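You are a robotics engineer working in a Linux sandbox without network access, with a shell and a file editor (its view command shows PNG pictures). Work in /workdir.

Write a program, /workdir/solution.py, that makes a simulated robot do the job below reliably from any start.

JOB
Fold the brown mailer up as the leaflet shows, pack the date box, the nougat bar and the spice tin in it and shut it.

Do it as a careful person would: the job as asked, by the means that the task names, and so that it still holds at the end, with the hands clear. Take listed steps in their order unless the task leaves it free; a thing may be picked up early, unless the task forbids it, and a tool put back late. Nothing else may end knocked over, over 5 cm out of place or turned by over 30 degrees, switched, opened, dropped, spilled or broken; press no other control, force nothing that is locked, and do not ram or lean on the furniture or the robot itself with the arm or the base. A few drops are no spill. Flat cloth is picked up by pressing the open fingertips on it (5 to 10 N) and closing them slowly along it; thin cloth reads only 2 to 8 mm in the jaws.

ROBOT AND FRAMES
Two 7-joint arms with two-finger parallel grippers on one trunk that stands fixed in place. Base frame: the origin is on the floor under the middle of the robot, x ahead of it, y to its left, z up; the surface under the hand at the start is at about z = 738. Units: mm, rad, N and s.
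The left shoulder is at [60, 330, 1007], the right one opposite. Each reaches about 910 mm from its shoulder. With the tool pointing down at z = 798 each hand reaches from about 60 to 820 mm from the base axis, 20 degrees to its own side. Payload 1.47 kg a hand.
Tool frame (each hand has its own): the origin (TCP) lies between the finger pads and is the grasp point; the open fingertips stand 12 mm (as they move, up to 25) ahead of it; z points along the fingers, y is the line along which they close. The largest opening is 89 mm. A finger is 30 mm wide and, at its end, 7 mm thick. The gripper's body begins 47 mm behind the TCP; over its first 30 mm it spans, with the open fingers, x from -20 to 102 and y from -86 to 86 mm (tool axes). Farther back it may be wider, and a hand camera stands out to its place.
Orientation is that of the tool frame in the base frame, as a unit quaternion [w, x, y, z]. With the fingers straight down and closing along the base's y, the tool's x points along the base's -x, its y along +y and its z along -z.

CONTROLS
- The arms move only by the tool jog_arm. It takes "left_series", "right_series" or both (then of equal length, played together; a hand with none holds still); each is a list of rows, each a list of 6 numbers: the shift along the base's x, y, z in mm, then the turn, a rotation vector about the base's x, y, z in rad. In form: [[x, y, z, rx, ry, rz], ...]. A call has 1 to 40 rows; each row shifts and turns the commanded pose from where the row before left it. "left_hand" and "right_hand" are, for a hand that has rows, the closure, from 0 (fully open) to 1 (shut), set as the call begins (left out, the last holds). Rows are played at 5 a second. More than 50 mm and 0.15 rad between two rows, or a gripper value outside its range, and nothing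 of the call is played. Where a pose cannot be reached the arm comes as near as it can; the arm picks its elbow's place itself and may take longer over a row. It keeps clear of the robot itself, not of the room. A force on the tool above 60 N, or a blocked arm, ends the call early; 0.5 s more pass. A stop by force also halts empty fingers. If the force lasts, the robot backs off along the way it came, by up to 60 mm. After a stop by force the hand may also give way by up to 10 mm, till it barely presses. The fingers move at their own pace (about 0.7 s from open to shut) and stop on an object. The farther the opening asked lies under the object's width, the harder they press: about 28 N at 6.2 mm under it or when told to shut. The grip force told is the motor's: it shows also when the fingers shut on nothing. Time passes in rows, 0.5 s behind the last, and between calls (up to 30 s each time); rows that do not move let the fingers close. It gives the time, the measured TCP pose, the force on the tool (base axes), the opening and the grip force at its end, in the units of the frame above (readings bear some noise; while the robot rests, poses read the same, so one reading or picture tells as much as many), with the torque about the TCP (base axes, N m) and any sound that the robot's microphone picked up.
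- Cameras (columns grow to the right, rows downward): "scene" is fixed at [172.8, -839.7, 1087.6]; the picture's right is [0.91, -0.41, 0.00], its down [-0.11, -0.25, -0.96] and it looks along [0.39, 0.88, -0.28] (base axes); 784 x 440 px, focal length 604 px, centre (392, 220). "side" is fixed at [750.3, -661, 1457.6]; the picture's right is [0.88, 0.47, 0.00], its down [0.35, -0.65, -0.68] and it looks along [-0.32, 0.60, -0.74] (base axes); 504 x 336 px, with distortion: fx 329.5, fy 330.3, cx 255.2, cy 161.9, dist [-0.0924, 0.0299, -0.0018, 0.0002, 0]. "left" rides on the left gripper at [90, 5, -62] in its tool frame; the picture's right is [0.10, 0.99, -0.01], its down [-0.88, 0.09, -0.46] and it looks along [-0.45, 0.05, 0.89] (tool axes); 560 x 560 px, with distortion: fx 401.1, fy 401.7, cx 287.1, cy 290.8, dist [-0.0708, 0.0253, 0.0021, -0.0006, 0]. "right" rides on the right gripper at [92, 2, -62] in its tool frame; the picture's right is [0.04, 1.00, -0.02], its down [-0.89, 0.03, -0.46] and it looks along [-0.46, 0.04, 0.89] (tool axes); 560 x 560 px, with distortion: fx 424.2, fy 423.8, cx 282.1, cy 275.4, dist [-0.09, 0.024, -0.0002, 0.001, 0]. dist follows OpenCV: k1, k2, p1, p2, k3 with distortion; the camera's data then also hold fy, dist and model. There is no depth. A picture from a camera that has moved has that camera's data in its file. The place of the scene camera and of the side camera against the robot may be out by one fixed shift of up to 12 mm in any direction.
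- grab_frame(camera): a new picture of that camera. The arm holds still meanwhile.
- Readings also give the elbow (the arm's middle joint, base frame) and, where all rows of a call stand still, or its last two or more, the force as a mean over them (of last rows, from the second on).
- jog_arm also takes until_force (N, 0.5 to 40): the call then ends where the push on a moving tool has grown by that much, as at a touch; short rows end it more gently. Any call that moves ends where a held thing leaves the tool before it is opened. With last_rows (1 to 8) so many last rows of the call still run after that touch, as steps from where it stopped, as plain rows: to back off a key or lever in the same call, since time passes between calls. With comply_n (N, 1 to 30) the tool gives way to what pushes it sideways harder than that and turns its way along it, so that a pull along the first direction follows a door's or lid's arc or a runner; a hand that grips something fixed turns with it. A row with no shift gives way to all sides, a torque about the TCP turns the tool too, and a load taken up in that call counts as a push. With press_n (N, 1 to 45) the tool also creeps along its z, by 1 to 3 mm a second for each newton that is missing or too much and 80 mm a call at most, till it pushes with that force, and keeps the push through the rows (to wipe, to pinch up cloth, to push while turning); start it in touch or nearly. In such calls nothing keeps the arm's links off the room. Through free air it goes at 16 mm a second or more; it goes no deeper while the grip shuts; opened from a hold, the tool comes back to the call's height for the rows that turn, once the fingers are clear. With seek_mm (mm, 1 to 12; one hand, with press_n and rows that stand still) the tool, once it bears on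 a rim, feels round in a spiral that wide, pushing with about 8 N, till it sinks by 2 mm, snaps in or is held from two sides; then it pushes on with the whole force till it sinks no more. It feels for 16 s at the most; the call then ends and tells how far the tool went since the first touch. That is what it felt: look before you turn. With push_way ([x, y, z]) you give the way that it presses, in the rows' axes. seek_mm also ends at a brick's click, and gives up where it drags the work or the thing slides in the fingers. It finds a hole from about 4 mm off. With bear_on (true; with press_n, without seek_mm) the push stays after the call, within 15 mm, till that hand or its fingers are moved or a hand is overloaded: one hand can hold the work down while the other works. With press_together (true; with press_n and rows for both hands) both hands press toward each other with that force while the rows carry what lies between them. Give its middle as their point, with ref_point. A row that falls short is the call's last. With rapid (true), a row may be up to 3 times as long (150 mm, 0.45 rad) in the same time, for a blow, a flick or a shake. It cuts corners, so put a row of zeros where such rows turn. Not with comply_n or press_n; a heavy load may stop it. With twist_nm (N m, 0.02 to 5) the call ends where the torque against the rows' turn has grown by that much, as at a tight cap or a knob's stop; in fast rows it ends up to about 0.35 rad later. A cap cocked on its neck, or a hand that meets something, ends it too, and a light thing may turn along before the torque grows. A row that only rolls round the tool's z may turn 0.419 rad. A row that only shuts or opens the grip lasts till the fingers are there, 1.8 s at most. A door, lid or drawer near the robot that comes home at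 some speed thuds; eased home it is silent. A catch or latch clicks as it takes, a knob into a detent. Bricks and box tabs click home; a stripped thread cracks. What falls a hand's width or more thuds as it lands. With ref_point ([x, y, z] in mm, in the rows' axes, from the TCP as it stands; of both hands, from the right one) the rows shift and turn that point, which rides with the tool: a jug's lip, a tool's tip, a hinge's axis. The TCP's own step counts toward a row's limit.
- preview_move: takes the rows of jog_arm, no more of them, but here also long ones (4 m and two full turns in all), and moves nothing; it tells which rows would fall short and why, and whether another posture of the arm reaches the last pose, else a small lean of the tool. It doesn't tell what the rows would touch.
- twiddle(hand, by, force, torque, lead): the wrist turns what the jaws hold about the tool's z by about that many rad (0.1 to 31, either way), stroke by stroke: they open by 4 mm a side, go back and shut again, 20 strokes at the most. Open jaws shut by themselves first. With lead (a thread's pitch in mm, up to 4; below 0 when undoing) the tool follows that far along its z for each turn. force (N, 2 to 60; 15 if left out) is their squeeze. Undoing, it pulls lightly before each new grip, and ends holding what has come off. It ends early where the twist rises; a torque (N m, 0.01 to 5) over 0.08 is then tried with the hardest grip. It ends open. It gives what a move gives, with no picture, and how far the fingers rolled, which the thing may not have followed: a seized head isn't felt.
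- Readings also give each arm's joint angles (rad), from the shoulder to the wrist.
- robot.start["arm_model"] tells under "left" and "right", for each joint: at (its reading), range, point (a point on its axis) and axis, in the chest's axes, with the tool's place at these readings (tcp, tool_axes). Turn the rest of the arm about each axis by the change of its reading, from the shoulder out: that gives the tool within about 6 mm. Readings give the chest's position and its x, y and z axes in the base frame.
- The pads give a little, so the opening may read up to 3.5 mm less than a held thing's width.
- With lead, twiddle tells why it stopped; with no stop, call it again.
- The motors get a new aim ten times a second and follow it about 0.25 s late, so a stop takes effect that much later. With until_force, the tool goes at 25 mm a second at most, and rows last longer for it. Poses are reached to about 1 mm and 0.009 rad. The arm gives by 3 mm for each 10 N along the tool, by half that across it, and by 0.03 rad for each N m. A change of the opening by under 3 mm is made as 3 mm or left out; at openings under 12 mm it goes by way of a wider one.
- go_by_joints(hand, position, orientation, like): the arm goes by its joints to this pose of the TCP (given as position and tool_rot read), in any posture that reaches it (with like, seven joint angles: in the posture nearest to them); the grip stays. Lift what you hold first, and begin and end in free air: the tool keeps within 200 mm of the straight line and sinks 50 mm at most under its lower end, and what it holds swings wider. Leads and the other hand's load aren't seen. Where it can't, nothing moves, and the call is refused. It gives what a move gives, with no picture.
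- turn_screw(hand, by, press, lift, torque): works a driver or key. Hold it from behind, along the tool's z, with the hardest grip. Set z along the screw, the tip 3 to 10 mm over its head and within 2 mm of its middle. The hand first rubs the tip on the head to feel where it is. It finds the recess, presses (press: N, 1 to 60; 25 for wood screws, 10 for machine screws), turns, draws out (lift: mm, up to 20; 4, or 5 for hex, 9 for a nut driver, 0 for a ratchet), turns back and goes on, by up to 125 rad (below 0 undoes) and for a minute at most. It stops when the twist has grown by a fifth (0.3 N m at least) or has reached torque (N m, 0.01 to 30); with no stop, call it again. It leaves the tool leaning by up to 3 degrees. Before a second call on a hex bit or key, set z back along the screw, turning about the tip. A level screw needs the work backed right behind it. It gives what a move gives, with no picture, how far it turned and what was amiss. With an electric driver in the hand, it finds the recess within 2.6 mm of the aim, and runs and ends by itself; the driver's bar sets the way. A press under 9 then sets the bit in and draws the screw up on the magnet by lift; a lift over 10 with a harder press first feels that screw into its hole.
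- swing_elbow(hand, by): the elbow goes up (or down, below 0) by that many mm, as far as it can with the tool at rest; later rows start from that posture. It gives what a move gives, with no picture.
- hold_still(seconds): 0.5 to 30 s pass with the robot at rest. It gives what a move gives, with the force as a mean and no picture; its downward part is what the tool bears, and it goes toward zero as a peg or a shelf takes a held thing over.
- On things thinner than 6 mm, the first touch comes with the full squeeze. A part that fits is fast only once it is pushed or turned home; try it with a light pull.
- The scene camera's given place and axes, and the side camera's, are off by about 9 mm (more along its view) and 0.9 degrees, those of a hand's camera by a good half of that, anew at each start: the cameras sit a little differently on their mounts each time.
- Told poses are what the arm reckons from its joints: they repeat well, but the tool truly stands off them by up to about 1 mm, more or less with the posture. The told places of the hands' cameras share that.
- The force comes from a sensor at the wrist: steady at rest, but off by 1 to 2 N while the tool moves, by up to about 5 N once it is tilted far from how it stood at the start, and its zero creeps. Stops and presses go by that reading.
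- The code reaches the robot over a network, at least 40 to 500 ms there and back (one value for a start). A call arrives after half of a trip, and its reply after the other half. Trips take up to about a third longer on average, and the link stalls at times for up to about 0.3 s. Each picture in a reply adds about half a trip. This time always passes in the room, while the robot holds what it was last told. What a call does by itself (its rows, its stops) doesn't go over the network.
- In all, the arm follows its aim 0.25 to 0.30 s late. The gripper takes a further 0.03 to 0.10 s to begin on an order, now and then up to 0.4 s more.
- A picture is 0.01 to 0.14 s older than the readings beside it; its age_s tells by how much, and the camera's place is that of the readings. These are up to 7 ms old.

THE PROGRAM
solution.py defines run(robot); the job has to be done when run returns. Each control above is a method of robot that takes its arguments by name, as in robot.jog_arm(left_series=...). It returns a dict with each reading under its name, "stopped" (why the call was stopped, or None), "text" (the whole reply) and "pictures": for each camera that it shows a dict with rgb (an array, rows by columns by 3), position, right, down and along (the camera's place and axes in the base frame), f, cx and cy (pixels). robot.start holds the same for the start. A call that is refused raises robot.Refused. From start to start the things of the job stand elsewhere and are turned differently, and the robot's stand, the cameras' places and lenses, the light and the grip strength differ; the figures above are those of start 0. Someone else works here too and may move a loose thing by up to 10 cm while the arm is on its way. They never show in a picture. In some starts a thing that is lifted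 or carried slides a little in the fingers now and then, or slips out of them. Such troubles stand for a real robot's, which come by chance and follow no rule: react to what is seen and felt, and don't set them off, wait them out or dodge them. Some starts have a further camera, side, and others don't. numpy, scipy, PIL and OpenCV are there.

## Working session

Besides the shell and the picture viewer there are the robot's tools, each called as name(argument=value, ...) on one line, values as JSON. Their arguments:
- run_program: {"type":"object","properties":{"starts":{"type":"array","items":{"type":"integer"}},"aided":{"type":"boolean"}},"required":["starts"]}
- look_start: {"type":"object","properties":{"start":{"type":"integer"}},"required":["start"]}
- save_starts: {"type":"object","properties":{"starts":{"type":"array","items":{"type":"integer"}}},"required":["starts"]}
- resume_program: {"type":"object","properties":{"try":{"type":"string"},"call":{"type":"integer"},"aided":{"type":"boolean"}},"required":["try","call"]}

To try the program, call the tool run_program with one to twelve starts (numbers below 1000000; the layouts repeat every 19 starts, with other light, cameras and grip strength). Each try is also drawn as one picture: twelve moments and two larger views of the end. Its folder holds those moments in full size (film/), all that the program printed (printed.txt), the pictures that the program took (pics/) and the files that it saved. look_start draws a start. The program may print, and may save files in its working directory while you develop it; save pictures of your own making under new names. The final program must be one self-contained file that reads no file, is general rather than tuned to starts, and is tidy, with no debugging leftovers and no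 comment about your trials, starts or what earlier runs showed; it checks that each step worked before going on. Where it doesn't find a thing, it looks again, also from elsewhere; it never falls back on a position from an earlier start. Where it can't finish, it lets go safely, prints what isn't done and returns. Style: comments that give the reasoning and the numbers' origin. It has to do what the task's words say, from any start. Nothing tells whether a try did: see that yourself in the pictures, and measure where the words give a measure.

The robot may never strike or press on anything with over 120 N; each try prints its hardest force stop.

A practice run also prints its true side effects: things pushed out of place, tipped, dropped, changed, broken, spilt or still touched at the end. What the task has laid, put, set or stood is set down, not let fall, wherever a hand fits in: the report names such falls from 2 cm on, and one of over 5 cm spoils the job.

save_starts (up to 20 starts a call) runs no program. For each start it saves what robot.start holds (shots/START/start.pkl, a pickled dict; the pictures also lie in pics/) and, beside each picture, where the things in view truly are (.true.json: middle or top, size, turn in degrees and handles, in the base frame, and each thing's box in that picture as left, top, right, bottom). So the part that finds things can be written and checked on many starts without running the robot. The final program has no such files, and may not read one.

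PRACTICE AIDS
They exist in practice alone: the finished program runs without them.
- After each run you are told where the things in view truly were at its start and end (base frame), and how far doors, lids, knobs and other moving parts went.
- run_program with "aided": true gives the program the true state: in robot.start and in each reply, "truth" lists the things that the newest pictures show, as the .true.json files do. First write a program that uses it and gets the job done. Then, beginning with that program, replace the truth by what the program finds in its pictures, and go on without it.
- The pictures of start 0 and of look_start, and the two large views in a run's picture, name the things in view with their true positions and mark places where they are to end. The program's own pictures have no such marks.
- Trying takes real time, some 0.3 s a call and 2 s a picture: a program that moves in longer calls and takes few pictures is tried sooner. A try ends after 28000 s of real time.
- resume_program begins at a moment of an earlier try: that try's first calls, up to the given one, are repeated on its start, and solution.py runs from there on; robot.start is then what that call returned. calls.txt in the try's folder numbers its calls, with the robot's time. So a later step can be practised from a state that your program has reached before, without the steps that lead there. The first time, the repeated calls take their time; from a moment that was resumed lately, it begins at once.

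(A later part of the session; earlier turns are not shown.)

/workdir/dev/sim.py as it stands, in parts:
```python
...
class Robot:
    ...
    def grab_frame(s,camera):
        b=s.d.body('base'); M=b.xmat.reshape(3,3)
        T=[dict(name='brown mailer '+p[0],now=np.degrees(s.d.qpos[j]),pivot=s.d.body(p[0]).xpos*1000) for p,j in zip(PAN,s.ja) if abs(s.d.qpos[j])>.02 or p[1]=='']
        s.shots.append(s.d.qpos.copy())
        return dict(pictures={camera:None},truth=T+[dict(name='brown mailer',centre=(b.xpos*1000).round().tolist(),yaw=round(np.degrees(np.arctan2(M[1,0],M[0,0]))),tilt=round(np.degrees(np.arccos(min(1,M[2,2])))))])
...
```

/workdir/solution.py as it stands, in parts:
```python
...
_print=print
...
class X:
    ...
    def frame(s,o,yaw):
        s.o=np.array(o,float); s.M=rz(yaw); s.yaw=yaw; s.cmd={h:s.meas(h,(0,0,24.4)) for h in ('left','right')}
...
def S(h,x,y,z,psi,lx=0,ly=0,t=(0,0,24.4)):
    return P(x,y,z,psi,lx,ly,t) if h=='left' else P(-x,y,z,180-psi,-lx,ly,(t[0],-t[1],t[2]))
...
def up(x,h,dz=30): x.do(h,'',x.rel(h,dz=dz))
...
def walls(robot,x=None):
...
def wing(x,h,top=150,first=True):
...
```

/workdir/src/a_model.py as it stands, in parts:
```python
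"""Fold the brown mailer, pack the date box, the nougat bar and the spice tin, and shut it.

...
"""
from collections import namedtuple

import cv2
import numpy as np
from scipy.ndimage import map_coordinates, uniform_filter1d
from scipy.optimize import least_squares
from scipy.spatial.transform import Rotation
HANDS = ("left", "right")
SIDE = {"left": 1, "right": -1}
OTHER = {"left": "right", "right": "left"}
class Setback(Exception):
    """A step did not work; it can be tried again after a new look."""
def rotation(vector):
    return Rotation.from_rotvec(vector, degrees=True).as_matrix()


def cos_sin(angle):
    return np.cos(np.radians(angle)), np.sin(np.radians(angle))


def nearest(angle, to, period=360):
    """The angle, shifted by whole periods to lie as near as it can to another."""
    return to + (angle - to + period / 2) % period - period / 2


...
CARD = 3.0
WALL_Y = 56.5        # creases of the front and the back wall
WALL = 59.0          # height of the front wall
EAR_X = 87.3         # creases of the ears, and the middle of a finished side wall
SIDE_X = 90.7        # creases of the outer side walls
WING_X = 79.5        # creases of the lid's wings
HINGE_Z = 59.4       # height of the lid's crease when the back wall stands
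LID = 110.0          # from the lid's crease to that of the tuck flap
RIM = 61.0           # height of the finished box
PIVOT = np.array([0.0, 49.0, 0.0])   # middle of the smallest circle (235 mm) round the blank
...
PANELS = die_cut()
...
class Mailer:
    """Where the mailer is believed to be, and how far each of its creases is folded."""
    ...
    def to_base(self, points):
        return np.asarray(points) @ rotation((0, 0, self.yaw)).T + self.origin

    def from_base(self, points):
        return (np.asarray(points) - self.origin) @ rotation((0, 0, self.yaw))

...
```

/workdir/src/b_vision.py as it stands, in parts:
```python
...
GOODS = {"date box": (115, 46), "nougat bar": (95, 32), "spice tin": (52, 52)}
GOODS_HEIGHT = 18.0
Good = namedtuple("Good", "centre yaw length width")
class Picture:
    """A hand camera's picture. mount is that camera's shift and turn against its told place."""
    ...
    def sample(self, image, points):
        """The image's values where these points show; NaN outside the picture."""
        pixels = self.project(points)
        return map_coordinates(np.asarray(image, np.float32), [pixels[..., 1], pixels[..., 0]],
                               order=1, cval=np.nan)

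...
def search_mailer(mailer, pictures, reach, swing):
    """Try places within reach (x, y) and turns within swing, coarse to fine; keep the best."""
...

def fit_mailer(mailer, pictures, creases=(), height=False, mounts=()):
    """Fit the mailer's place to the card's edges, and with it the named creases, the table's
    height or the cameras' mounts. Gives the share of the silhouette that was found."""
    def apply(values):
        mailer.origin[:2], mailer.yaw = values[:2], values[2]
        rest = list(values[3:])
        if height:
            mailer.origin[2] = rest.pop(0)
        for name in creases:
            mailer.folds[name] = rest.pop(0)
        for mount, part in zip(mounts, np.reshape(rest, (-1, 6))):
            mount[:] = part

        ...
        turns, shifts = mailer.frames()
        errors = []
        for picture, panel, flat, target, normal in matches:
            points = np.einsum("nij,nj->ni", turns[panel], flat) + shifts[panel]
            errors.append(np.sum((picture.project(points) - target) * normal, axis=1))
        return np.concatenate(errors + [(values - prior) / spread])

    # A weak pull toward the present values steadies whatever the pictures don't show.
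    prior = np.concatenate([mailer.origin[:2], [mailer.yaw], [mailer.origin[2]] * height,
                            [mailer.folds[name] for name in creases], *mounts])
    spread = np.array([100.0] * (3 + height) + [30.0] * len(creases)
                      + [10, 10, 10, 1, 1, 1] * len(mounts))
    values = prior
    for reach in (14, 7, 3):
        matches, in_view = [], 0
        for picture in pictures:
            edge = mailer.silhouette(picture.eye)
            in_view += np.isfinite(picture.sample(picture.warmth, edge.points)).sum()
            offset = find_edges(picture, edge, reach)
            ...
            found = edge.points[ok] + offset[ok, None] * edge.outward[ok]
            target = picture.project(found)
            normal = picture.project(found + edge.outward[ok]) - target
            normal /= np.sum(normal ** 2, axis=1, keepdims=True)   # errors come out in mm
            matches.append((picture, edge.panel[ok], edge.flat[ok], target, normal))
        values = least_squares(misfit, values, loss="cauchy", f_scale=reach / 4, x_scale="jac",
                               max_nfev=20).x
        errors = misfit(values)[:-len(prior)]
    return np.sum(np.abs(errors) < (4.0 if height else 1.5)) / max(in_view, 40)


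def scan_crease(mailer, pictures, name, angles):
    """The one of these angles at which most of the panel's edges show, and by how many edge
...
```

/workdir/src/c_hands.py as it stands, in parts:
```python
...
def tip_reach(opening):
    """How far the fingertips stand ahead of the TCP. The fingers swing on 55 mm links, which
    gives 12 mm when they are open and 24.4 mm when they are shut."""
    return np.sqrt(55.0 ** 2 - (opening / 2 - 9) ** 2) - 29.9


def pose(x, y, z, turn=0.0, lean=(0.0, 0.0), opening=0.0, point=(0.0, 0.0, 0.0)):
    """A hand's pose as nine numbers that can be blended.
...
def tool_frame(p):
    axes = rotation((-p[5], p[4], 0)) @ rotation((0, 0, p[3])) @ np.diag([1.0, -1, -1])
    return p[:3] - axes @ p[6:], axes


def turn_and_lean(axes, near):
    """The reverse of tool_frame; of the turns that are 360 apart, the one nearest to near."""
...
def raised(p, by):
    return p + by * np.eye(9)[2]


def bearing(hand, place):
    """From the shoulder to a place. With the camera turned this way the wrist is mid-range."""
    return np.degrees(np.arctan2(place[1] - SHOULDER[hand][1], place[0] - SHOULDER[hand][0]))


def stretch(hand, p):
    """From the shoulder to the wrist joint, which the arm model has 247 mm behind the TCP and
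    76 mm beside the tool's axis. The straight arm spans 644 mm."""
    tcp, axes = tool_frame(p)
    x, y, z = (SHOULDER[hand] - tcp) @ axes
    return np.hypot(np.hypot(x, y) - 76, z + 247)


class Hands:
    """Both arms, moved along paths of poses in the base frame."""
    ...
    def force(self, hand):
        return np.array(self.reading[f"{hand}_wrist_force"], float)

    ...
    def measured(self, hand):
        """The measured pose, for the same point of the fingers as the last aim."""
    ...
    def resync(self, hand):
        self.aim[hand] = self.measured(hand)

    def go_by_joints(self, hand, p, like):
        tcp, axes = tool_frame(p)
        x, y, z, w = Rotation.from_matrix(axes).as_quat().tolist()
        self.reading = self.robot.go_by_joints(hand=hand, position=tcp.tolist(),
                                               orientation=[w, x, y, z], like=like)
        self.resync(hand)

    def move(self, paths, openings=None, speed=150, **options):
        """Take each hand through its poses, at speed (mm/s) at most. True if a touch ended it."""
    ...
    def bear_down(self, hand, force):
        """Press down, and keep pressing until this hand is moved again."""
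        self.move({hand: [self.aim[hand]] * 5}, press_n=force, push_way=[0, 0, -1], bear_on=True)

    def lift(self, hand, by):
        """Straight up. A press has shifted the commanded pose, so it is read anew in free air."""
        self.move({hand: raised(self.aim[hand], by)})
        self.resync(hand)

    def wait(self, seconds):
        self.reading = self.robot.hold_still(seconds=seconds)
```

```bash
cd /workdir && cat > src/d_bench.py <<'E'

# ---------------------------------------------------------------------------------------------
# The work place

# Both hands reach all round the mailer when its bottom lies here with the lid toward the robot.
SPOT = np.array([515.0, 0.0, 0.0])
SPOT_YAW = 90.0

# Places and turns of a hand in the mailer's frame.
REST = (230, -30, 150, 0)
ABOVE = (40, 0, 245, 0)
BESIDE = (150, 0, 245, 90)


class Bench:
    """What is known of the mailer and the goods, and moves in the mailer's frame."""

    def __init__(self, robot):
        self.robot = robot
        self.hands = Hands(robot)
        self.mailer = Mailer(SPOT + (0, 0, 738), SPOT_YAW)   # only the middle of the first search
        self.mounts = {hand: np.zeros(6) for hand in HANDS}
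        self.goods = dict.fromkeys(GOODS)   # those still to be packed, and where they were seen
        self.overview = []
        self.tries = 0                      # how often the present step has failed

    @property
    def table(self):
        return self.mailer.origin[2]

    def at(self, hand, x, y, z, turn=0.0, lean=(0.0, 0.0), opening=0.0, point=(0.0, 0.0, 0.0)):
        """A pose in the mailer's frame, mirrored for the right hand, so that +x is always that
        hand's own side. At turn 0 its camera is toward the front, at 90 outward."""
        side, yaw = SIDE[hand], self.mailer.yaw
        return pose(*self.mailer.to_base((side * x, y, z)), yaw - 90 + side * turn,
                    (rotation((0, 0, yaw)) @ (side * lean[0], lean[1], 0))[:2], opening,
                    (point[0], side * point[1], point[2]))

    def where(self, hand):
        """The measured place of the fingers, mirrored like the poses of at."""
        return self.mailer.from_base(self.hands.measured(hand)[:3]) * (SIDE[hand], 1, 1)

    def go(self, hand, path, opening=None, **options):
        openings = None if opening is None else {hand: opening}
        return self.hands.move({hand: path}, openings, **options)

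    def rest(self, *hands):
        self.hands.move({hand: self.at(hand, *REST) for hand in hands}, speed=200)

    def picture(self, hand):
        return Picture(self.robot.grab_frame(camera=hand)["pictures"][hand], self.mounts[hand])

    def view(self, poses):
        """Pictures from these poses. Two still rows let the lagging arms come to rest."""
        self.hands.move({hand: [p] * 3 for hand, p in poses.items()}, dict.fromkeys(poses, FULL),
                        speed=220)
        return [self.picture(hand) for hand in poses]

    def look(self, hand, creases=None, views=(ABOVE, BESIDE)):
        """Find the mailer anew, and the angles of these creases (each with its range)."""
        creases = creases or {}
        for view in views:
            pictures = self.view({hand: self.at(hand, *view)})
            guesses = [deepcopy(self.mailer) for _ in range(2)]
            search_mailer(guesses[1], pictures, (120, 120), 40)   # in case it was moved
            shares = []
            for guess in guesses:
                share = fit_mailer(guess, pictures)
                for name, (least, most) in creases.items():
                    guess.folds[name] = scan_crease(guess, pictures, name,
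                                                    np.arange(least, most + 1, 4))[0]
                shares.append(fit_mailer(guess, pictures, list(creases)) if creases else share)
            best = int(shares[1] > shares[0] + 0.1)
            if shares[best] > 0.3:
                self.mailer = guesses[best]
                return self.mailer.folds
        raise Setback("the mailer doesn't show as it should")

    def survey(self, blank=False):
        """Find the goods, and if asked the flat blank, from high above. Whatever doesn't show
        from the first places is looked for from further ones."""
        self.overview = []
        for places in (((520, 450), (520, 170)), ((350, 380), (640, 330))):
            for x, y in places:
                self.overview += self.view({hand: pose(x, side * y, self.table + 390, side * 90)
                                            for hand, side in SIDE.items()})
            missing = []
            if blank:
                self.mailer = Mailer(SPOT + (0, 0, self.table), SPOT_YAW)
                search_mailer(self.mailer, self.overview, (200, 340), 180)
                if fit_mailer(self.mailer, self.overview, tolerance=8) < 0.3:
                    missing.append("mailer")
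            self.goods = {name: find_good(name, self.overview, self.table) for name in self.goods}
            missing += [name for name, good in self.goods.items() if good is None]
            if not missing:
                return
        raise Setback(f"not found: {', '.join(missing)}")

    def bare(self, places):
        """Whether the bare table showed at these places in the last survey."""
        points = np.insert(places, 2, self.table, axis=-1)
        return np.any([picture.sample(picture.warmth, points) < -0.17
                       for picture in self.overview], axis=0)

    def let_go(self):
        """Free both hands from whatever they hold, and take them aside."""
        for hand in HANDS:
            self.hands.resync(hand)
            with suppress(Setback):
                self.hands.grip(hand, self.hands.opening(hand) + 14)
            if self.where(hand)[2] < 230:
                with suppress(Setback):
                    p = self.hands.aim[hand]
                    self.go(hand, p - np.r_[80 * tool_frame(p)[1][:, 2], np.zeros(6)], speed=80)
        for hand in HANDS:
            with suppress(Setback):
                x, y, z = self.where(hand)
                self.go(hand, [np.r_[self.at(hand, max(x, REST[0]), y, max(z, 120))[:3],
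                                     self.hands.aim[hand][3:]], self.at(hand, *REST)])

E
cat > src/e_goods.py <<'E'

# ---------------------------------------------------------------------------------------------
# Handling the goods

GRIP_Z = 8.0     # fingertips above a good's foot: any deeper and they don't fit into the box
REACH = 625.0    # the largest stretch that is asked of an arm


def outline(good, margin=0.0):
    """Points all round a good's footprint."""
    x, y = np.clip(np.multiply(cos_sin(np.arange(0, 360, 22.5)), np.sqrt(2)), -1, 1)
    local = np.c_[x * (good.length / 2 + margin), y * (good.width / 2 + margin)]
    return good.centre + local @ rotation((0, 0, good.yaw))[:2, :2].T


def choose_grip(bench, name):
    """The hand and the pose that take a good across its width. The hand leans along the good
    only as far as its reach demands, and keeps its camera over bare table where it can."""
    good = bench.goods[name]
    ways = np.arange(0, 360, 30) if name == "spice tin" else good.yaw + np.array([0, 180])
    options = []
    for way in ways:
        along = np.array(cos_sin(way))
        crowded = 1 - bench.bare(good.centre + np.outer(range(70, 150, 10), along)).mean()
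        # Beyond 20 degrees toward the camera, the camera would touch the table.
        for hand, lean in product(HANDS, range(-45, 21, 5)):
            middle = bearing(hand, good.centre)
            turn = nearest(way, middle)
            grip = pose(*good.centre, bench.table + GRIP_Z + abs(lean) / 8, turn, lean * along,
                        good.width)
            if (abs(turn - middle) <= 150 and SIDE[hand] * good.centre[1] > -100
                    and max(stretch(hand, grip), stretch(hand, raised(grip, 110))) <= REACH):
                options.append((3 * abs(lean) + 12 * crowded + abs(turn - middle) / 40
                                + stretch(hand, grip) / 50, hand, grip))
    if not options:
        raise Setback(f"the {name} is out of reach")
    return min(options, key=lambda option: option[0])[1:]


def holds(bench, hand):
    """The jaws are never told to shut fully on a good, so their force means that it is there."""
    return bench.hands.reading[f"{hand}_finger_force"] > 8


def pick_up(bench, name):
    """Grip a good and lift it a little. Gives the hand."""
    hand = None
    for _ in range(4):
        if hand:
            bench.go(hand, raised(bench.hands.aim[hand], 60))
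        hand, grip = choose_grip(bench, name)
        # Someone may move it while the arm is on its way, so the last look is from just above.
        for height in (110, 40):
            before = bench.goods[name]
            good = find_good(name, bench.view({hand: raised(grip, height)}), bench.table)
            if good is None:
                bench.survey()
                hand = None
                break
            bench.goods[name] = good
            shift = good.centre - before.centre
            turn = 0 if name == "spice tin" else nearest(good.yaw - before.yaw, 0, 180)
            if np.linalg.norm(shift) > 25 or abs(turn) > 12:
                break
            grip = grip + np.r_[shift, 0, turn, np.zeros(5)]
        else:
            break
    else:
        raise Setback(f"the {name} isn't where it was seen")
    if bench.go(hand, grip, good.width + 26, until_force=4) and bench.where(hand)[2] > 15:
        raise Setback(f"a finger met something above the {name}")
    # Light cartons are spoilt by a hard grip, so the jaws close only until they bear.
    for under in (3, 7, 11):
        bench.hands.grip(hand, good.width - under)
        if holds(bench, hand):
            break
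    bench.go(hand, raised(grip, 30), speed=60)
    if not holds(bench, hand):
        raise Setback(f"the {name} isn't in the hand")
    return hand


def put_down(bench, hand, place, highest):
    """Lower the held good to the pose place until it bears, and let it go if that is no more
    than highest above place."""
    bench.go(hand, raised(place, -4), until_force=7)
    if bench.hands.measured(hand)[2] > place[2] + highest:
        raise Setback("the good met something on its way down")
    bench.hands.grip(hand, bench.hands.opening(hand) + 9)


# ---------------------------------------------------------------------------------------------
# Laying the work out

CELL = 5.0   # the table is mapped in cells this wide
CORNER = np.array([150.0, -750.0])
CELLS = CORNER + CELL * np.stack(np.meshgrid(np.arange(170), np.arange(300)), -1)
# Where the hands come low beside the mailer while they fold it at the spot.
ELBOW_ROOM = [(350, 215), (510, 285), (670, 215), (670, -215), (510, -285), (350, -215)]


def covered(polygons):
    """A map of the cells within these polygons."""
    cells = np.zeros(CELLS.shape[:2], np.uint8)
    for polygon in polygons:
        cv2.fillPoly(cells, [np.round((polygon - CORNER) / CELL).astype(np.int32)], 1)
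    return cells > 0


def distance(cells, places):
    """How far each of the places is from the nearest marked cell."""
    index = np.moveaxis((places - CORNER) / CELL, -1, 0)[::-1]
    return map_coordinates(distance_transform_edt(~cells) * CELL, index, order=1)


def route(mailer):
    """The blank on its way to the spot. It is slid first and turned there, because there its
    circle is clear of the robot and of the leaflet."""
    start = mailer.to_base(PIVOT)
    end = Mailer(SPOT + (0, 0, start[2]), SPOT_YAW).to_base(PIVOT)
    stages = [(pivot, mailer.yaw)
              for pivot in np.linspace(start, end, int(np.linalg.norm(end - start) / 15) + 2)]
    stages += [(end, yaw)
               for yaw in np.linspace(mailer.yaw, SPOT_YAW, int(abs(SPOT_YAW - mailer.yaw) / 5) + 2)]
    return [Mailer(pivot - rotation((0, 0, yaw)) @ PIVOT, yaw) for pivot, yaw in stages]


def swept(mailer):
    return covered(stage.to_base(np.insert(panel.outline, 2, 0, axis=1))[:, :2]
                   for stage in route(mailer) for panel in PANELS.values())


def free_place(bench, name, hand):
    """A place for a good on the bare table, out of the way and within that hand's easy reach."""
    good = bench.goods[name]
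    table = binary_closing(bench.bare(CELLS) | covered([outline(good, 20)]), iterations=2)
    taken = (~table | swept(bench.mailer) | covered([ELBOW_ROOM])
             | covered(outline(other, 20) for other in bench.goods.values() if other is not good))
    places = CELLS[::2, ::2].reshape(-1, 2)
    radius = np.linalg.norm(places - SHOULDER[hand][:2], axis=1)
    places = places[(radius > 300) & (radius < 660) & (SIDE[hand] * places[:, 1] > 230)]
    options = []
    for yaw in (0, 45, 90, 135):
        rim = outline(good._replace(centre=0, yaw=yaw))
        room = distance(taken, places[:, None] + rim).min(1)
        worth = np.minimum(room, 30) - np.linalg.norm(places - good.centre, axis=1) / 50
        options.append((worth.max(), room[worth.argmax()], yaw, *places[worth.argmax()]))
    _, room, yaw, *centre = max(options)
    if room < 10:
        raise Setback(f"there is no free place for the {name}")
    return good._replace(centre=np.array(centre), yaw=yaw)


def set_aside(bench, name):
    free_place(bench, name, choose_grip(bench, name)[0])   # pick nothing up without a place for it
    hand = pick_up(bench, name)
    good = free_place(bench, name, hand)
    lifted = bench.hands.aim[hand]
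    middle = bearing(hand, good.centre)
    turn = nearest(good.yaw, np.clip(lifted[3], middle - 55, middle + 55), 180)
    lean = rotation((0, 0, turn - lifted[3]))[:2, :2] @ lifted[4:6]
    over = np.r_[good.centre, lifted[2], turn, lean, lifted[6:]]
    bench.go(hand, over, speed=120)
    if not holds(bench, hand):
        raise Setback(f"the {name} slipped out of the fingers")
    put_down(bench, hand, raised(over, -30), 12)
    bench.goods[name] = good
    bench.go(hand, raised(over, 90))


def aside(bench, hand):
    """A pose from which a hand sees the middle of the table without being in the other's way."""
    return pose(500, SIDE[hand] * 260, bench.table + 330, SIDE[hand] * 90)


def touch_blank(bench):
    """Set the open fingers on the blank's middle, which also tells the table's height. The wrist
    is wound back by half of the turn that the blank needs. Gives the hand."""
    pivot = bench.mailer.to_base(PIVOT)
    hand = "left" if pivot[1] > 0 else "right"
    on = pose(*pivot, bearing(hand, SPOT) - (SPOT_YAW - bench.mailer.yaw) / 2, opening=FULL)
    bench.hands.move({hand: raised(on, 150), OTHER[hand]: aside(bench, OTHER[hand])},
                     dict.fromkeys(HANDS, FULL), speed=220)
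    bench.go(hand, raised(on, 40))
    if not bench.go(hand, raised(on, -25), until_force=4):
        raise Setback("the fingers didn't meet the blank")
    return hand


def slide_blank(bench):
    """The pads grip the card about three times as well as the card grips the table."""
    hand = touch_blank(bench)
    # The other hand's camera tells how the blank lies under the fingers by now.
    pictures = [bench.picture(OTHER[hand])]
    search_mailer(bench.mailer, pictures, (120, 120), 40)
    share = fit_mailer(bench.mailer, pictures, tolerance=4)
    on = bench.hands.aim[hand]
    contact = bench.mailer.from_base(on[:3])
    if share > 0.3 and np.linalg.norm(contact - PIVOT) < 35 and abs(contact[2] - CARD) < 5:
        path = [np.r_[stage.to_base(contact), on[3] + stage.yaw - bench.mailer.yaw, on[4:]]
                for stage in route(bench.mailer)]
        bench.go(hand, [on] * 4 + path, press_n=12, push_way=[0, 0, -1])
    bench.hands.lift(hand, 120)


def find_things(bench):
    """Bring the arms into a known posture, find the things and feel the table's height."""
    for hand in sorted(HANDS, key=lambda hand: SIDE[hand] * bench.hands.aim[hand][1]):
        # Elbow up and the wrist in the middle of its range.
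        bench.hands.go_by_joints(hand, pose(520, SIDE[hand] * 330, bench.table + 340),
                                 [0, -0.05, 0, 1.75, 0, 1.45, 0])
    bench.survey(blank=True)
    hand = touch_blank(bench)
    bench.mailer.origin[2] += bench.where(hand)[2] - CARD
    bench.hands.lift(hand, 120)


def lay_out(bench):
    """Set aside the goods that are in the way or hard to reach, and bring the blank to the spot."""
    for _ in range(8):
        bench.survey(blank=True)
        placed = (np.linalg.norm((bench.mailer.origin - SPOT)[:2]) < 20
                  and abs(bench.mailer.yaw - SPOT_YAW) < 7)
        needed = swept(bench.mailer) | covered([ELBOW_ROOM] * int(placed))
        in_the_way = [name for name, good in bench.goods.items()
                      if distance(needed, outline(good)).min() < (1 if placed else 12)
                      or placed and choose_grip(bench, name)[1][4:6].any()]
        for name in in_the_way:
            bench.hands.move({hand: aside(bench, hand) for hand in HANDS}, speed=220)
            set_aside(bench, name)
        if not in_the_way:
            if placed:
                return
            slide_blank(bench)
    raise Setback("the blank doesn't come to lie free at the spot")


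def calibrate(bench):
    """The cameras' told places are some 5 mm out, and the folds need about 2. The flat blank,
    seen from three sides and heights, is the target that shows how each camera really sits."""
    pictures = []
    for view in ((130, 20, 190, 90), (150, -60, 260, -15), (150, 60, 300, -165)):
        pictures += bench.view({hand: bench.at(hand, *view) for hand in HANDS})
    bench.rest(*HANDS)
    search_mailer(bench.mailer, pictures, (120, 120), 40)
    if fit_mailer(bench.mailer, pictures, mounts=list(bench.mounts.values())) < 0.4:
        raise Setback("the blank's edges don't show well enough")

E
cat > src/f_fold.py <<'E'

# ---------------------------------------------------------------------------------------------
# Front wall, back wall and ears

def hold_down(bench, hand, x):
    """Pin the blank with the open fingertips. The hand leans outward to leave the middle free."""
    bench.go(hand, [bench.at(hand, x, 3, z, 90, (22, 0), 78, (HALF_FINGER, 0, 0))
                    for z in (100, 30, 18, 7)], 78)
    bench.hands.bear_down(hand, 35)


def release(bench, hand):
    bench.hands.lift(hand, 60)
    bench.rest(*HANDS)


def level_beside(bench, down):
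    """Lower the right hand to the pose down. Gives the height at which its fingertips are sure
    to meet the card's edge: just into the table, or lower where the card overhangs the table."""
    if bench.go("right", down, speed=15, until_force=3):
        return bench.where("right")[2] - 0.8
    return -6.0


def pry_front(bench):
    def finger(y, z):
        return bench.at("right", -25, y, z, 90, point=(0, -PAD, 0))

    bench.go("right", [finger(-125, z) for z in (120, 30, 8)], 0)
    low = level_beside(bench, finger(-124, -5))
    # The arm yields by 0.75 mm for each newton, so aiming 10 mm into the edge pushes with 13 N.
    into = 10 + 1.5 * bench.tries
    bench.go("right", [finger(-122, low), finger(into - WALL_Y - WALL, low)], speed=20)
    arc = [(cos_sin(angle), np.interp(angle, [25, 60], [into, 2])) for angle in range(5, 66, 5)]
    bench.go("right", [finger(push - WALL_Y - WALL * c, low + 56 * s) for (c, s), push in arc]
             + [finger(-105, 42), finger(-122, 40), finger(-125, 90)])


def pry_lid(bench):
    """The lid is taken at the tuck flap's side edge, where no crease can buckle under the push."""
    def finger(x, angle, low):
        c, s = cos_sin(angle)
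        return bench.at("right", x, WALL_Y + 183 * c, low + 183 * s, 90,
                        point=(-HALF_FINGER, 0, 0))

    bench.go("right", [bench.at("right", 130, 20, 100, 90), finger(84, 0, 40), finger(84, 0, 8)], 0)
    low = level_beside(bench, finger(84, 0, -6))
    into = 69 - 1.5 * bench.tries
    bench.go("right", [finger(82, 0, low), finger(into, 0, low)], speed=15)
    bench.go("right", [finger(into, angle, low) for angle in (*range(3, 52, 3), 42, 33, 25)]
             + [finger(90, 22, low), finger(130, 30, low)])


def lift_walls(bench):
    """No finger fits under flat card. But a pad that is pushed hard against the card's edge takes
    the edge up with it by friction, and the crease keeps enough of that bend for a finger."""
    creases = {"front": (0, 60), "back": (0, 40)}
    hold_down(bench, "left", 62)
    folds = bench.look("right", creases)
    if folds["front"] < 15:
        pry_front(bench)
    if folds["back"] < 7:
        pry_lid(bench)
    folds = bench.look("right", creases)
    release(bench, "left")
    if folds["front"] < 15 or folds["back"] < 7:
        raise Setback("the card's edge slid off the finger")


def sweep_front(bench, to):
    """The finger's smooth narrow side pushes; the camera is turned away from the leaflet."""
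    def finger(y, z):
        return bench.at("right", -30, y, z, -180, point=(HALF_FINGER, 0, 0))

    def behind(angle):
        c, s = cos_sin(angle)
        return finger(-WALL_Y - (WALL if angle < 90 else 42) * c - 1.5 * s, 1.5 + 42 * s - 1.5 * c)

    bench.go("right", [finger(-122, 130), finger(-122, 40), finger(-122, 10)], 0)
    bench.go("right", [behind(angle) for angle in np.linspace(20, to, 15)])
    bench.hands.wait(15)
    bench.go("right", [behind(angle) for angle in range(115, 54, -15)] + [finger(-110, 130)])


def sweep_back(bench, to):
    """The finger goes under the tuck flap's edge, raises the lid and slides down to the wall."""
    def finger(y, z, lean=0.0, depth=0.0):
        return bench.at("right", -30, y, z, 0, (0, lean), point=(HALF_FINGER, 0, -depth))

    def behind(angle):
        c, s = cos_sin(angle)
        radius = np.interp(angle, [50, 70, 90, 120], [219, 200, 195, 48])
        return finger(WALL_Y + radius * c + 1.5 * s, 1.5 + radius * s - 1.5 * c,
                      np.interp(angle, [15, 35, 55, 105, 130], [28, 38, 55, 55, 45]),
                      np.interp(angle, [50, 70], [20, 0]))

    bench.go("right", [bench.at("right", 200, 60, 200), bench.at("right", 170, 295, 130),
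                       finger(300, 90, 20), finger(295, 36, 20, 20), finger(278, 36, 26, 20)], 0)
    bench.go("right", [behind(angle) for angle in np.linspace(10, to, 25)])
    bench.hands.wait(15)
    bench.go("right", [behind(angle) for angle in range(125, 59, -5)]
             + [bench.at("right", 190, 160, 170, 0, (0, 20)), bench.at("right", 220, 0, 200)])


def fold_walls(bench):
    """Bent to 130 degrees and held, a wall stays at about 75. Any farther, and its flat ears
    would strike the side flaps."""
    creases = {"front": (0, 100), "back": (0, 100)}
    hold_down(bench, "left", 185)
    folds = bench.look("right", creases)
    if folds["front"] < 62:
        sweep_front(bench, 131)
        bench.mailer.folds["front"] = 75
    if folds["back"] < 62:
        sweep_back(bench, 130)
        bench.mailer.folds["back"] = 75
    folds = bench.look("right", creases)
    release(bench, "left")
    if min(folds["front"], folds["back"]) < 62:
        raise Setback("a wall doesn't stay up")


def sweep_ear(bench, hand, end):
    """Swing the front (end -1) or back (1) ear in to 150 degrees, from where it returns to 90.
    Behind the back ear the hand leans outward and then forward, to pass the lid's wing."""
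    def finger(x, inward, z, angle=0):
        lean = np.interp(angle, [25, 80], [47, 0]), np.interp(angle, [40, 120], [0, -10])
        return bench.at(hand, x, end * (WALL_Y - inward), z,
                        end * np.interp(angle, [30, 90, 130, 150], [0, 50, 50, 30]),
                        lean if end > 0 else (0, 0))

    def behind(angle, radius):
        c, s = cos_sin(angle)
        off = HALF_FINGER + CARD / 2
        return finger(EAR_X + radius * c + off * s, radius * s - off * c,
                      np.interp(angle, [120, 150], [21, 13]), angle)

    bench.go(hand, [finger(175, -56, 80), finger(165, -56, 21), finger(129, -56, 21)], 0)
    bench.go(hand, [behind(angle, np.interp(angle, [0, 90, 150], [43, 46, 40]))
                    for angle in range(-5, 156, 10)])
    bench.hands.wait(8)
    bench.go(hand, [behind(angle, 36) for angle in range(135, 59, -15)] + [finger(170, 0, 30)])


def fold_ears(bench, hand):
    ears = {f"{hand} front ear": -1, f"{hand} back ear": 1}
    creases = {"front": (50, 100), "back": (50, 100), **dict.fromkeys(ears, (0, 100))}
    hold_down(bench, OTHER[hand], 185)
    folds = bench.look(hand, creases)
    for ear, end in ears.items():
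        if folds[ear] < 45:
            sweep_ear(bench, hand, end)
            bench.mailer.folds[ear] = 90
    bench.rest(hand)
    folds = bench.look(hand, creases)
    release(bench, OTHER[hand])
    if min(folds[ear] for ear in ears) < 45:
        raise Setback("an ear still sticks out")


# ---------------------------------------------------------------------------------------------
# Side walls

def astride(bench, hand, x, z, opening, y=-4.0, lean=(0.0, 0.0)):
    """A pose with one finger inside a side wall and one outside."""
    return bench.at(hand, x, y, z, 0, lean, opening)


def draw_ears(bench, hand):
    """While the walls lean outward, their ears point upward. Two fingertips that run down the
    ears' sloping edges press them onto the bottom, and that draws both walls upright."""
    def fingers(z, opening):
        return bench.at(hand, EAR_X, 0, z, 90, opening=opening)

    bench.go(hand, [bench.at(hand, 170, -20, 130, 90), fingers(100, 56), fingers(80, 56)], 56)
    bench.go(hand, fingers(58, 56), speed=30)
    for opening, z in ((44, 54), (32, 50.5), (22, 47), (12, 44)):
        bench.go(hand, fingers(z, opening), opening)
    bench.mailer.folds.update({name: 90 for name in PANELS
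                               if name in ("front", "back") or name.endswith("ear")})


def pinch_ears(bench, hand):
    """The tips of both ears meet in the middle of the side, so one pinch holds both walls up."""
    fingers = partial(astride, bench, hand, EAR_X, y=0, lean=(0, -4))
    bench.go(hand, [astride(bench, hand, 170, 130, 40, -15), fingers(110, 40, y=-8),
                    fingers(30, 40)], 40)
    bench.go(hand, [fingers(30, 16)] * 2 + [fingers(5, 16)], 16, speed=60)
    bench.go(hand, [fingers(5, CARD)] * 2, 0)


def pinch_wall(bench, hand):
    bench.go(hand, [astride(bench, hand, EAR_X, z, 30) for z in (80, 72, 72, 9)], 30)
    bench.hands.grip(hand, 0)


def unpinch(bench, hand):
    bench.go(hand, [raised(bench.hands.aim[hand], 5)] * 2, 20)
    bench.hands.lift(hand, 120)


def flap_finger(bench, hand, x, z, lean, level=0.0):
    """Shut fingers against a side flap: the narrow side of the tips while they lie nearly level
    under it (level 1), the inner finger's back once it stands (level 0)."""
    return bench.at(hand, x, -8, z, -90 * level, (lean, 0),
                    point=(HALF_FINGER * level, PAD * (1 - level), 0))


def under_flap(bench, hand, angle):
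    c, s = cos_sin(angle)
    return flap_finger(bench, hand, SIDE_X + 104 * c, 104 * s, np.interp(angle, [50, 90], [55, 30]),
                       np.interp(angle, [50, 90], [1, 0]))


def raise_outer_wall(bench, hand):
    """The other hand, which holds the far side, tips the mailer by 9 degrees. That lifts the
    flap's end by 45 mm, so that the fingers get under it."""
    holder = OTHER[hand]
    level = bench.hands.aim[holder]
    outward = (bench.at(holder, 1, 0, 0) - bench.at(holder, 0, 0, 0))[:2]
    bench.go(hand, [bench.at(hand, 230, -8, 140, 0, (20, 0)), flap_finger(bench, hand, 232, 60, 55, 1),
                    flap_finger(bench, hand, 228, 29, 55, 1)], 0)
    if bench.mailer.folds[f"{hand} outer"] < 30:
        bench.go(holder, level + np.r_[outward, 1, 0, 9 * outward, 0, 0, 0])
    bench.go(hand, under_flap(bench, hand, 16))
    bench.hands.move({hand: under_flap(bench, hand, 30), holder: level})
    bench.hands.bear_down(holder, 15)
    bench.go(hand, [under_flap(bench, hand, angle) for angle in range(40, 91, 10)])


def roll_inner_wall(bench, hand):
    """Roll the standing flap over the ears, and pinch it until its tabs are in their slots."""
    def over(angle):
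        c, s = cos_sin(angle)
        radius = np.interp(angle, [100, 170], [45, 38])
        return flap_finger(bench, hand, 88 + radius * c, RIM + radius * s,
                           np.interp(angle, [100, 160], [30, 0]))

    fingers = partial(astride, bench, hand)
    clicks = bench.hands.clicks
    bench.go(hand, [over(angle) for angle in range(100, 176, 15)])
    bench.go(hand, fingers(84, 63, 60, -8), 60, speed=75)
    bench.go(hand, fingers(83, 42, 60, -8), speed=25, until_force=15)
    for inner, opening, z in ((50, 44, 36), (58, 36, 20), (61, 33, 8)):
        bench.go(hand, fingers(inner + opening / 2, z, opening), opening, speed=40)
    for _ in range(3):
        bench.go(hand, [fingers(x, 8, 20) for x in (80, 83, 85, 86, EAR_X, EAR_X)], 0)
        # Three layers of card are 10 mm thick. While the tabs drag on the bottom the jaws stay
        # wider than that, and rocking the hand frees them.
        for _ in range(3):
            if bench.hands.opening(hand) >= 11:
                bench.go(hand, [fingers(EAR_X, 9, 20, lean=(6, 0))] * 2 + [fingers(EAR_X, 8, 20)])
        bench.hands.grip(hand, 24)
        bench.go(hand, fingers(EAR_X, 72, 20))
        bench.go(hand, [fingers(86, 72, 0), fingers(86, 67, 0)], 0)
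        bench.go(hand, fingers(86, 52, 0), speed=10, until_force=18)
        bench.go(hand, fingers(EAR_X, 72, 0))
        if bench.hands.clicks >= clicks + 2:
            bench.mailer.folds.update({f"{hand} {part}": 90 for part in ("outer", "top", "inner")})
            return
        bench.go(hand, [fingers(80, z, 36) for z in (72, 72, 8)], 36, speed=60)
    raise Setback("the side wall's tabs didn't click home")


def fold_side_walls(bench):
    """Both outer walls go up, then both inner walls are rolled in. Until the first of them is
    locked, one hand or the other keeps front and back wall upright by the ears."""
    bench.look("left")
    if bench.mailer.folds["right inner"] < 90:
        draw_ears(bench, "left")
        pinch_ears(bench, "right")
        bench.hands.lift("left", 80)
        bench.look("left", views=(BESIDE,))
        raise_outer_wall(bench, "left")
        bench.go("left", [under_flap(bench, "left", angle) for angle in range(80, 29, -10)]
                 + [flap_finger(bench, "left", 230, 70, 55, 1), bench.at("left", *REST)])
        bench.mailer.folds["left outer"] = 40
        pinch_ears(bench, "left")
        unpinch(bench, "right")
        bench.look("right", {"left outer": (0, 90), "right outer": (0, 90)}, (BESIDE,))
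        raise_outer_wall(bench, "right")
        roll_inner_wall(bench, "right")
    pinch_wall(bench, "right")
    unpinch(bench, "left")
    bench.look("left", {"left outer": (0, 90)}, (BESIDE,))
    raise_outer_wall(bench, "left")
    roll_inner_wall(bench, "left")
    unpinch(bench, "right")
    bench.rest(*HANDS)


# ---------------------------------------------------------------------------------------------
# The lid's flaps

def hold_front(bench, hand):
    """Hold the box down by its front wall, where the hand is clear of the lid's flaps."""
    bench.go(hand, [bench.at(hand, 170, -70, 130, 60)]
             + [bench.at(hand, x, -WALL_Y, z, 90, (28, 0)) for x, z in ((55, 85), (46, 33))], 30)
    bench.hands.grip(hand, 0)
    bench.hands.bear_down(hand, 20)


def release_front(bench, hand):
    bench.go(hand, [raised(bench.hands.aim[hand], 8)] * 2, 30)
    bench.hands.lift(hand, 50)
    bench.go(hand, bench.at(hand, 200, -WALL_Y, 130, 90, (28, 0)))
    bench.rest(*HANDS)


def on_tuck(bench, hand, lid, tuck, away=0.0):
    """The pose that pinches the tuck flap from the side, with these angles of the two creases."""
    flap = rotation((lid + tuck, 0, 0))
    crease = np.array([0, WALL_Y, HINGE_Z]) + rotation((lid, 0, 0)) @ (0, 0, LID)
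    turn, lean = turn_and_lean(flap @ tool_frame(pose(0, 0, 0, 180, (62, 0)))[1], 220)
    return bench.at(hand, *(crease + flap @ (42 + away, 0, 29 + away / 2)), turn - 270, lean)


def bend_tuck(bench, hand):
    """Pinched and turned to 125 degrees, the tuck flap stays at about 73."""
    fingers = partial(on_tuck, bench, hand)
    bench.go(hand, [bench.at(hand, 200, 0, 200, -40, (30, 0)), fingers(0, 0, 70), fingers(0, 0)], 40)
    bench.hands.grip(hand, 0)
    bench.go(hand, [fingers(-12 * part, 125 * part) for part in np.linspace(0.1, 1, 10)])
    bench.hands.wait(8)
    bench.go(hand, [fingers(12 * part - 12, 125 - 50 * part) for part in np.linspace(0.2, 1, 5)])
    bench.hands.grip(hand, 20)
    bench.go(hand, fingers(0, 75, 110))
    bench.mailer.folds["tuck"] = 73


def bend_wing(bench, hand):
    """A level hand sweeps the wing forward and in. Then one finger reaches behind the lid and the
    jaws squeeze the wing against it to 150 degrees, from where it returns to 90."""
    def finger(out, forward, opening=0.0):
        return bench.at(hand, WING_X + out, WALL_Y - forward, 135, -90, (80, 0), opening,
                        (HALF_FINGER, -opening / 2, 0))

    def behind(angle, radius):
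        # At first the wing's edge bears on the thick part of the finger, later on its tip.
        c, s = cos_sin(angle)
        thick = np.interp(angle, [30, 50], [1, 0])
        return finger(radius * c + 1.5 * s - 8.5 * thick,
                      radius * s - 1.5 * c - np.interp(angle, [80, 100], [PAD, -PAD]) - PAD * thick
                      + np.interp(angle, [0, 20, 90], [0, 7, 0]))

    bench.go(hand, [bench.at(hand, 230, -50, 140, 0, (20, 0)), finger(110, 0), finger(70, -28),
                    finger(30, -28)], 0)
    bench.go(hand, [behind(angle, np.interp(angle, [30, 50, 80, 100], [40, 36, 40, 30]))
                    for angle in range(0, 136, 15)], speed=40)
    bench.go(hand, [behind(110, 32), finger(30, 36)], speed=60)
    bench.go(hand, [finger(30, 36, 56)] * 2, 56)
    bench.go(hand, [finger(10, 36, 56), finger(-12, 35, 56), finger(-30, 27, 56)], speed=40)
    gap = CARD + 30 * np.tan(np.radians(180 - 153))
    bench.go(hand, [finger(-30, 27, 36)] * 2, 36)
    bench.go(hand, [finger(-30, gap - CARD / 2, gap)] * 2, gap)
    bench.hands.wait(8)
    bench.go(hand, [finger(-30, 26, 36)] * 2, 36)
    bench.go(hand, [finger(-15, 30, 36), finger(10, 30, 36)], speed=50)
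    bench.go(hand, finger(80, 30, 36))
    bench.mailer.folds[f"{hand} wing"] = 90


def lean_lid(bench, hand):
    """The lid has to lean back by some 35 degrees for a hand with the date box to get past it."""
    fingers = partial(on_tuck, bench, hand)
    bench.go(hand, [fingers(0, 72, away) for away in (110, 50, 0)], 20)
    bench.hands.grip(hand, 0)
    bench.go(hand, [fingers(lid, 75) for lid in np.linspace(-10, -70, 7)])
    bench.hands.wait(5)
    bench.go(hand, [fingers(-55, 75), fingers(-40, 75)])
    bench.hands.grip(hand, 20)
    bench.go(hand, fingers(-40, 75, 100))
    bench.mailer.folds["lid"] = -37


def fold_lid_flaps(bench, hand):
    """The left hand bends the tuck flap and its wing; the right one its wing, and leans the lid."""
    creases = {"lid": (-50, 10), "tuck": (0, 100), f"{hand} wing": (0, 110)}
    bench.look(hand, creases, (BESIDE,))
    hold_front(bench, OTHER[hand])
    bench.look(hand, creases, (BESIDE,))
    if hand == "left":
        bend_tuck(bench, hand)
    bend_wing(bench, hand)
    if hand == "right":
        lean_lid(bench, hand)
    bench.go(hand, bench.at(hand, 230, -30, 160, -10, (20, 0)))
    bench.look(hand, creases, (BESIDE,))
    release_front(bench, OTHER[hand])

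E
cat > src/g_run.py <<'E'

# ---------------------------------------------------------------------------------------------
# Packing and shutting

def push_back(bench, hand):
    """The wide knuckles let the date box down only in the middle of the box. Fingers that open
    between it and the front wall then push it to the back, without pushing the box about."""
    def fingers(y, z, lean, opening):
        return bench.at(hand, 0, y, z, turn, (0, lean), opening)

    turn = 90 * np.sign(SIDE[hand] * bench.hands.aim[hand][3])
    bench.go(hand, [fingers(-30, 75, 8, 0)] * 3 + [fingers(-37, 30, 8, 0)], 0)
    bench.go(hand, fingers(-37, 15, 8, 0), until_force=5)
    for opening, lean in ((14, 4), (35, 0)):
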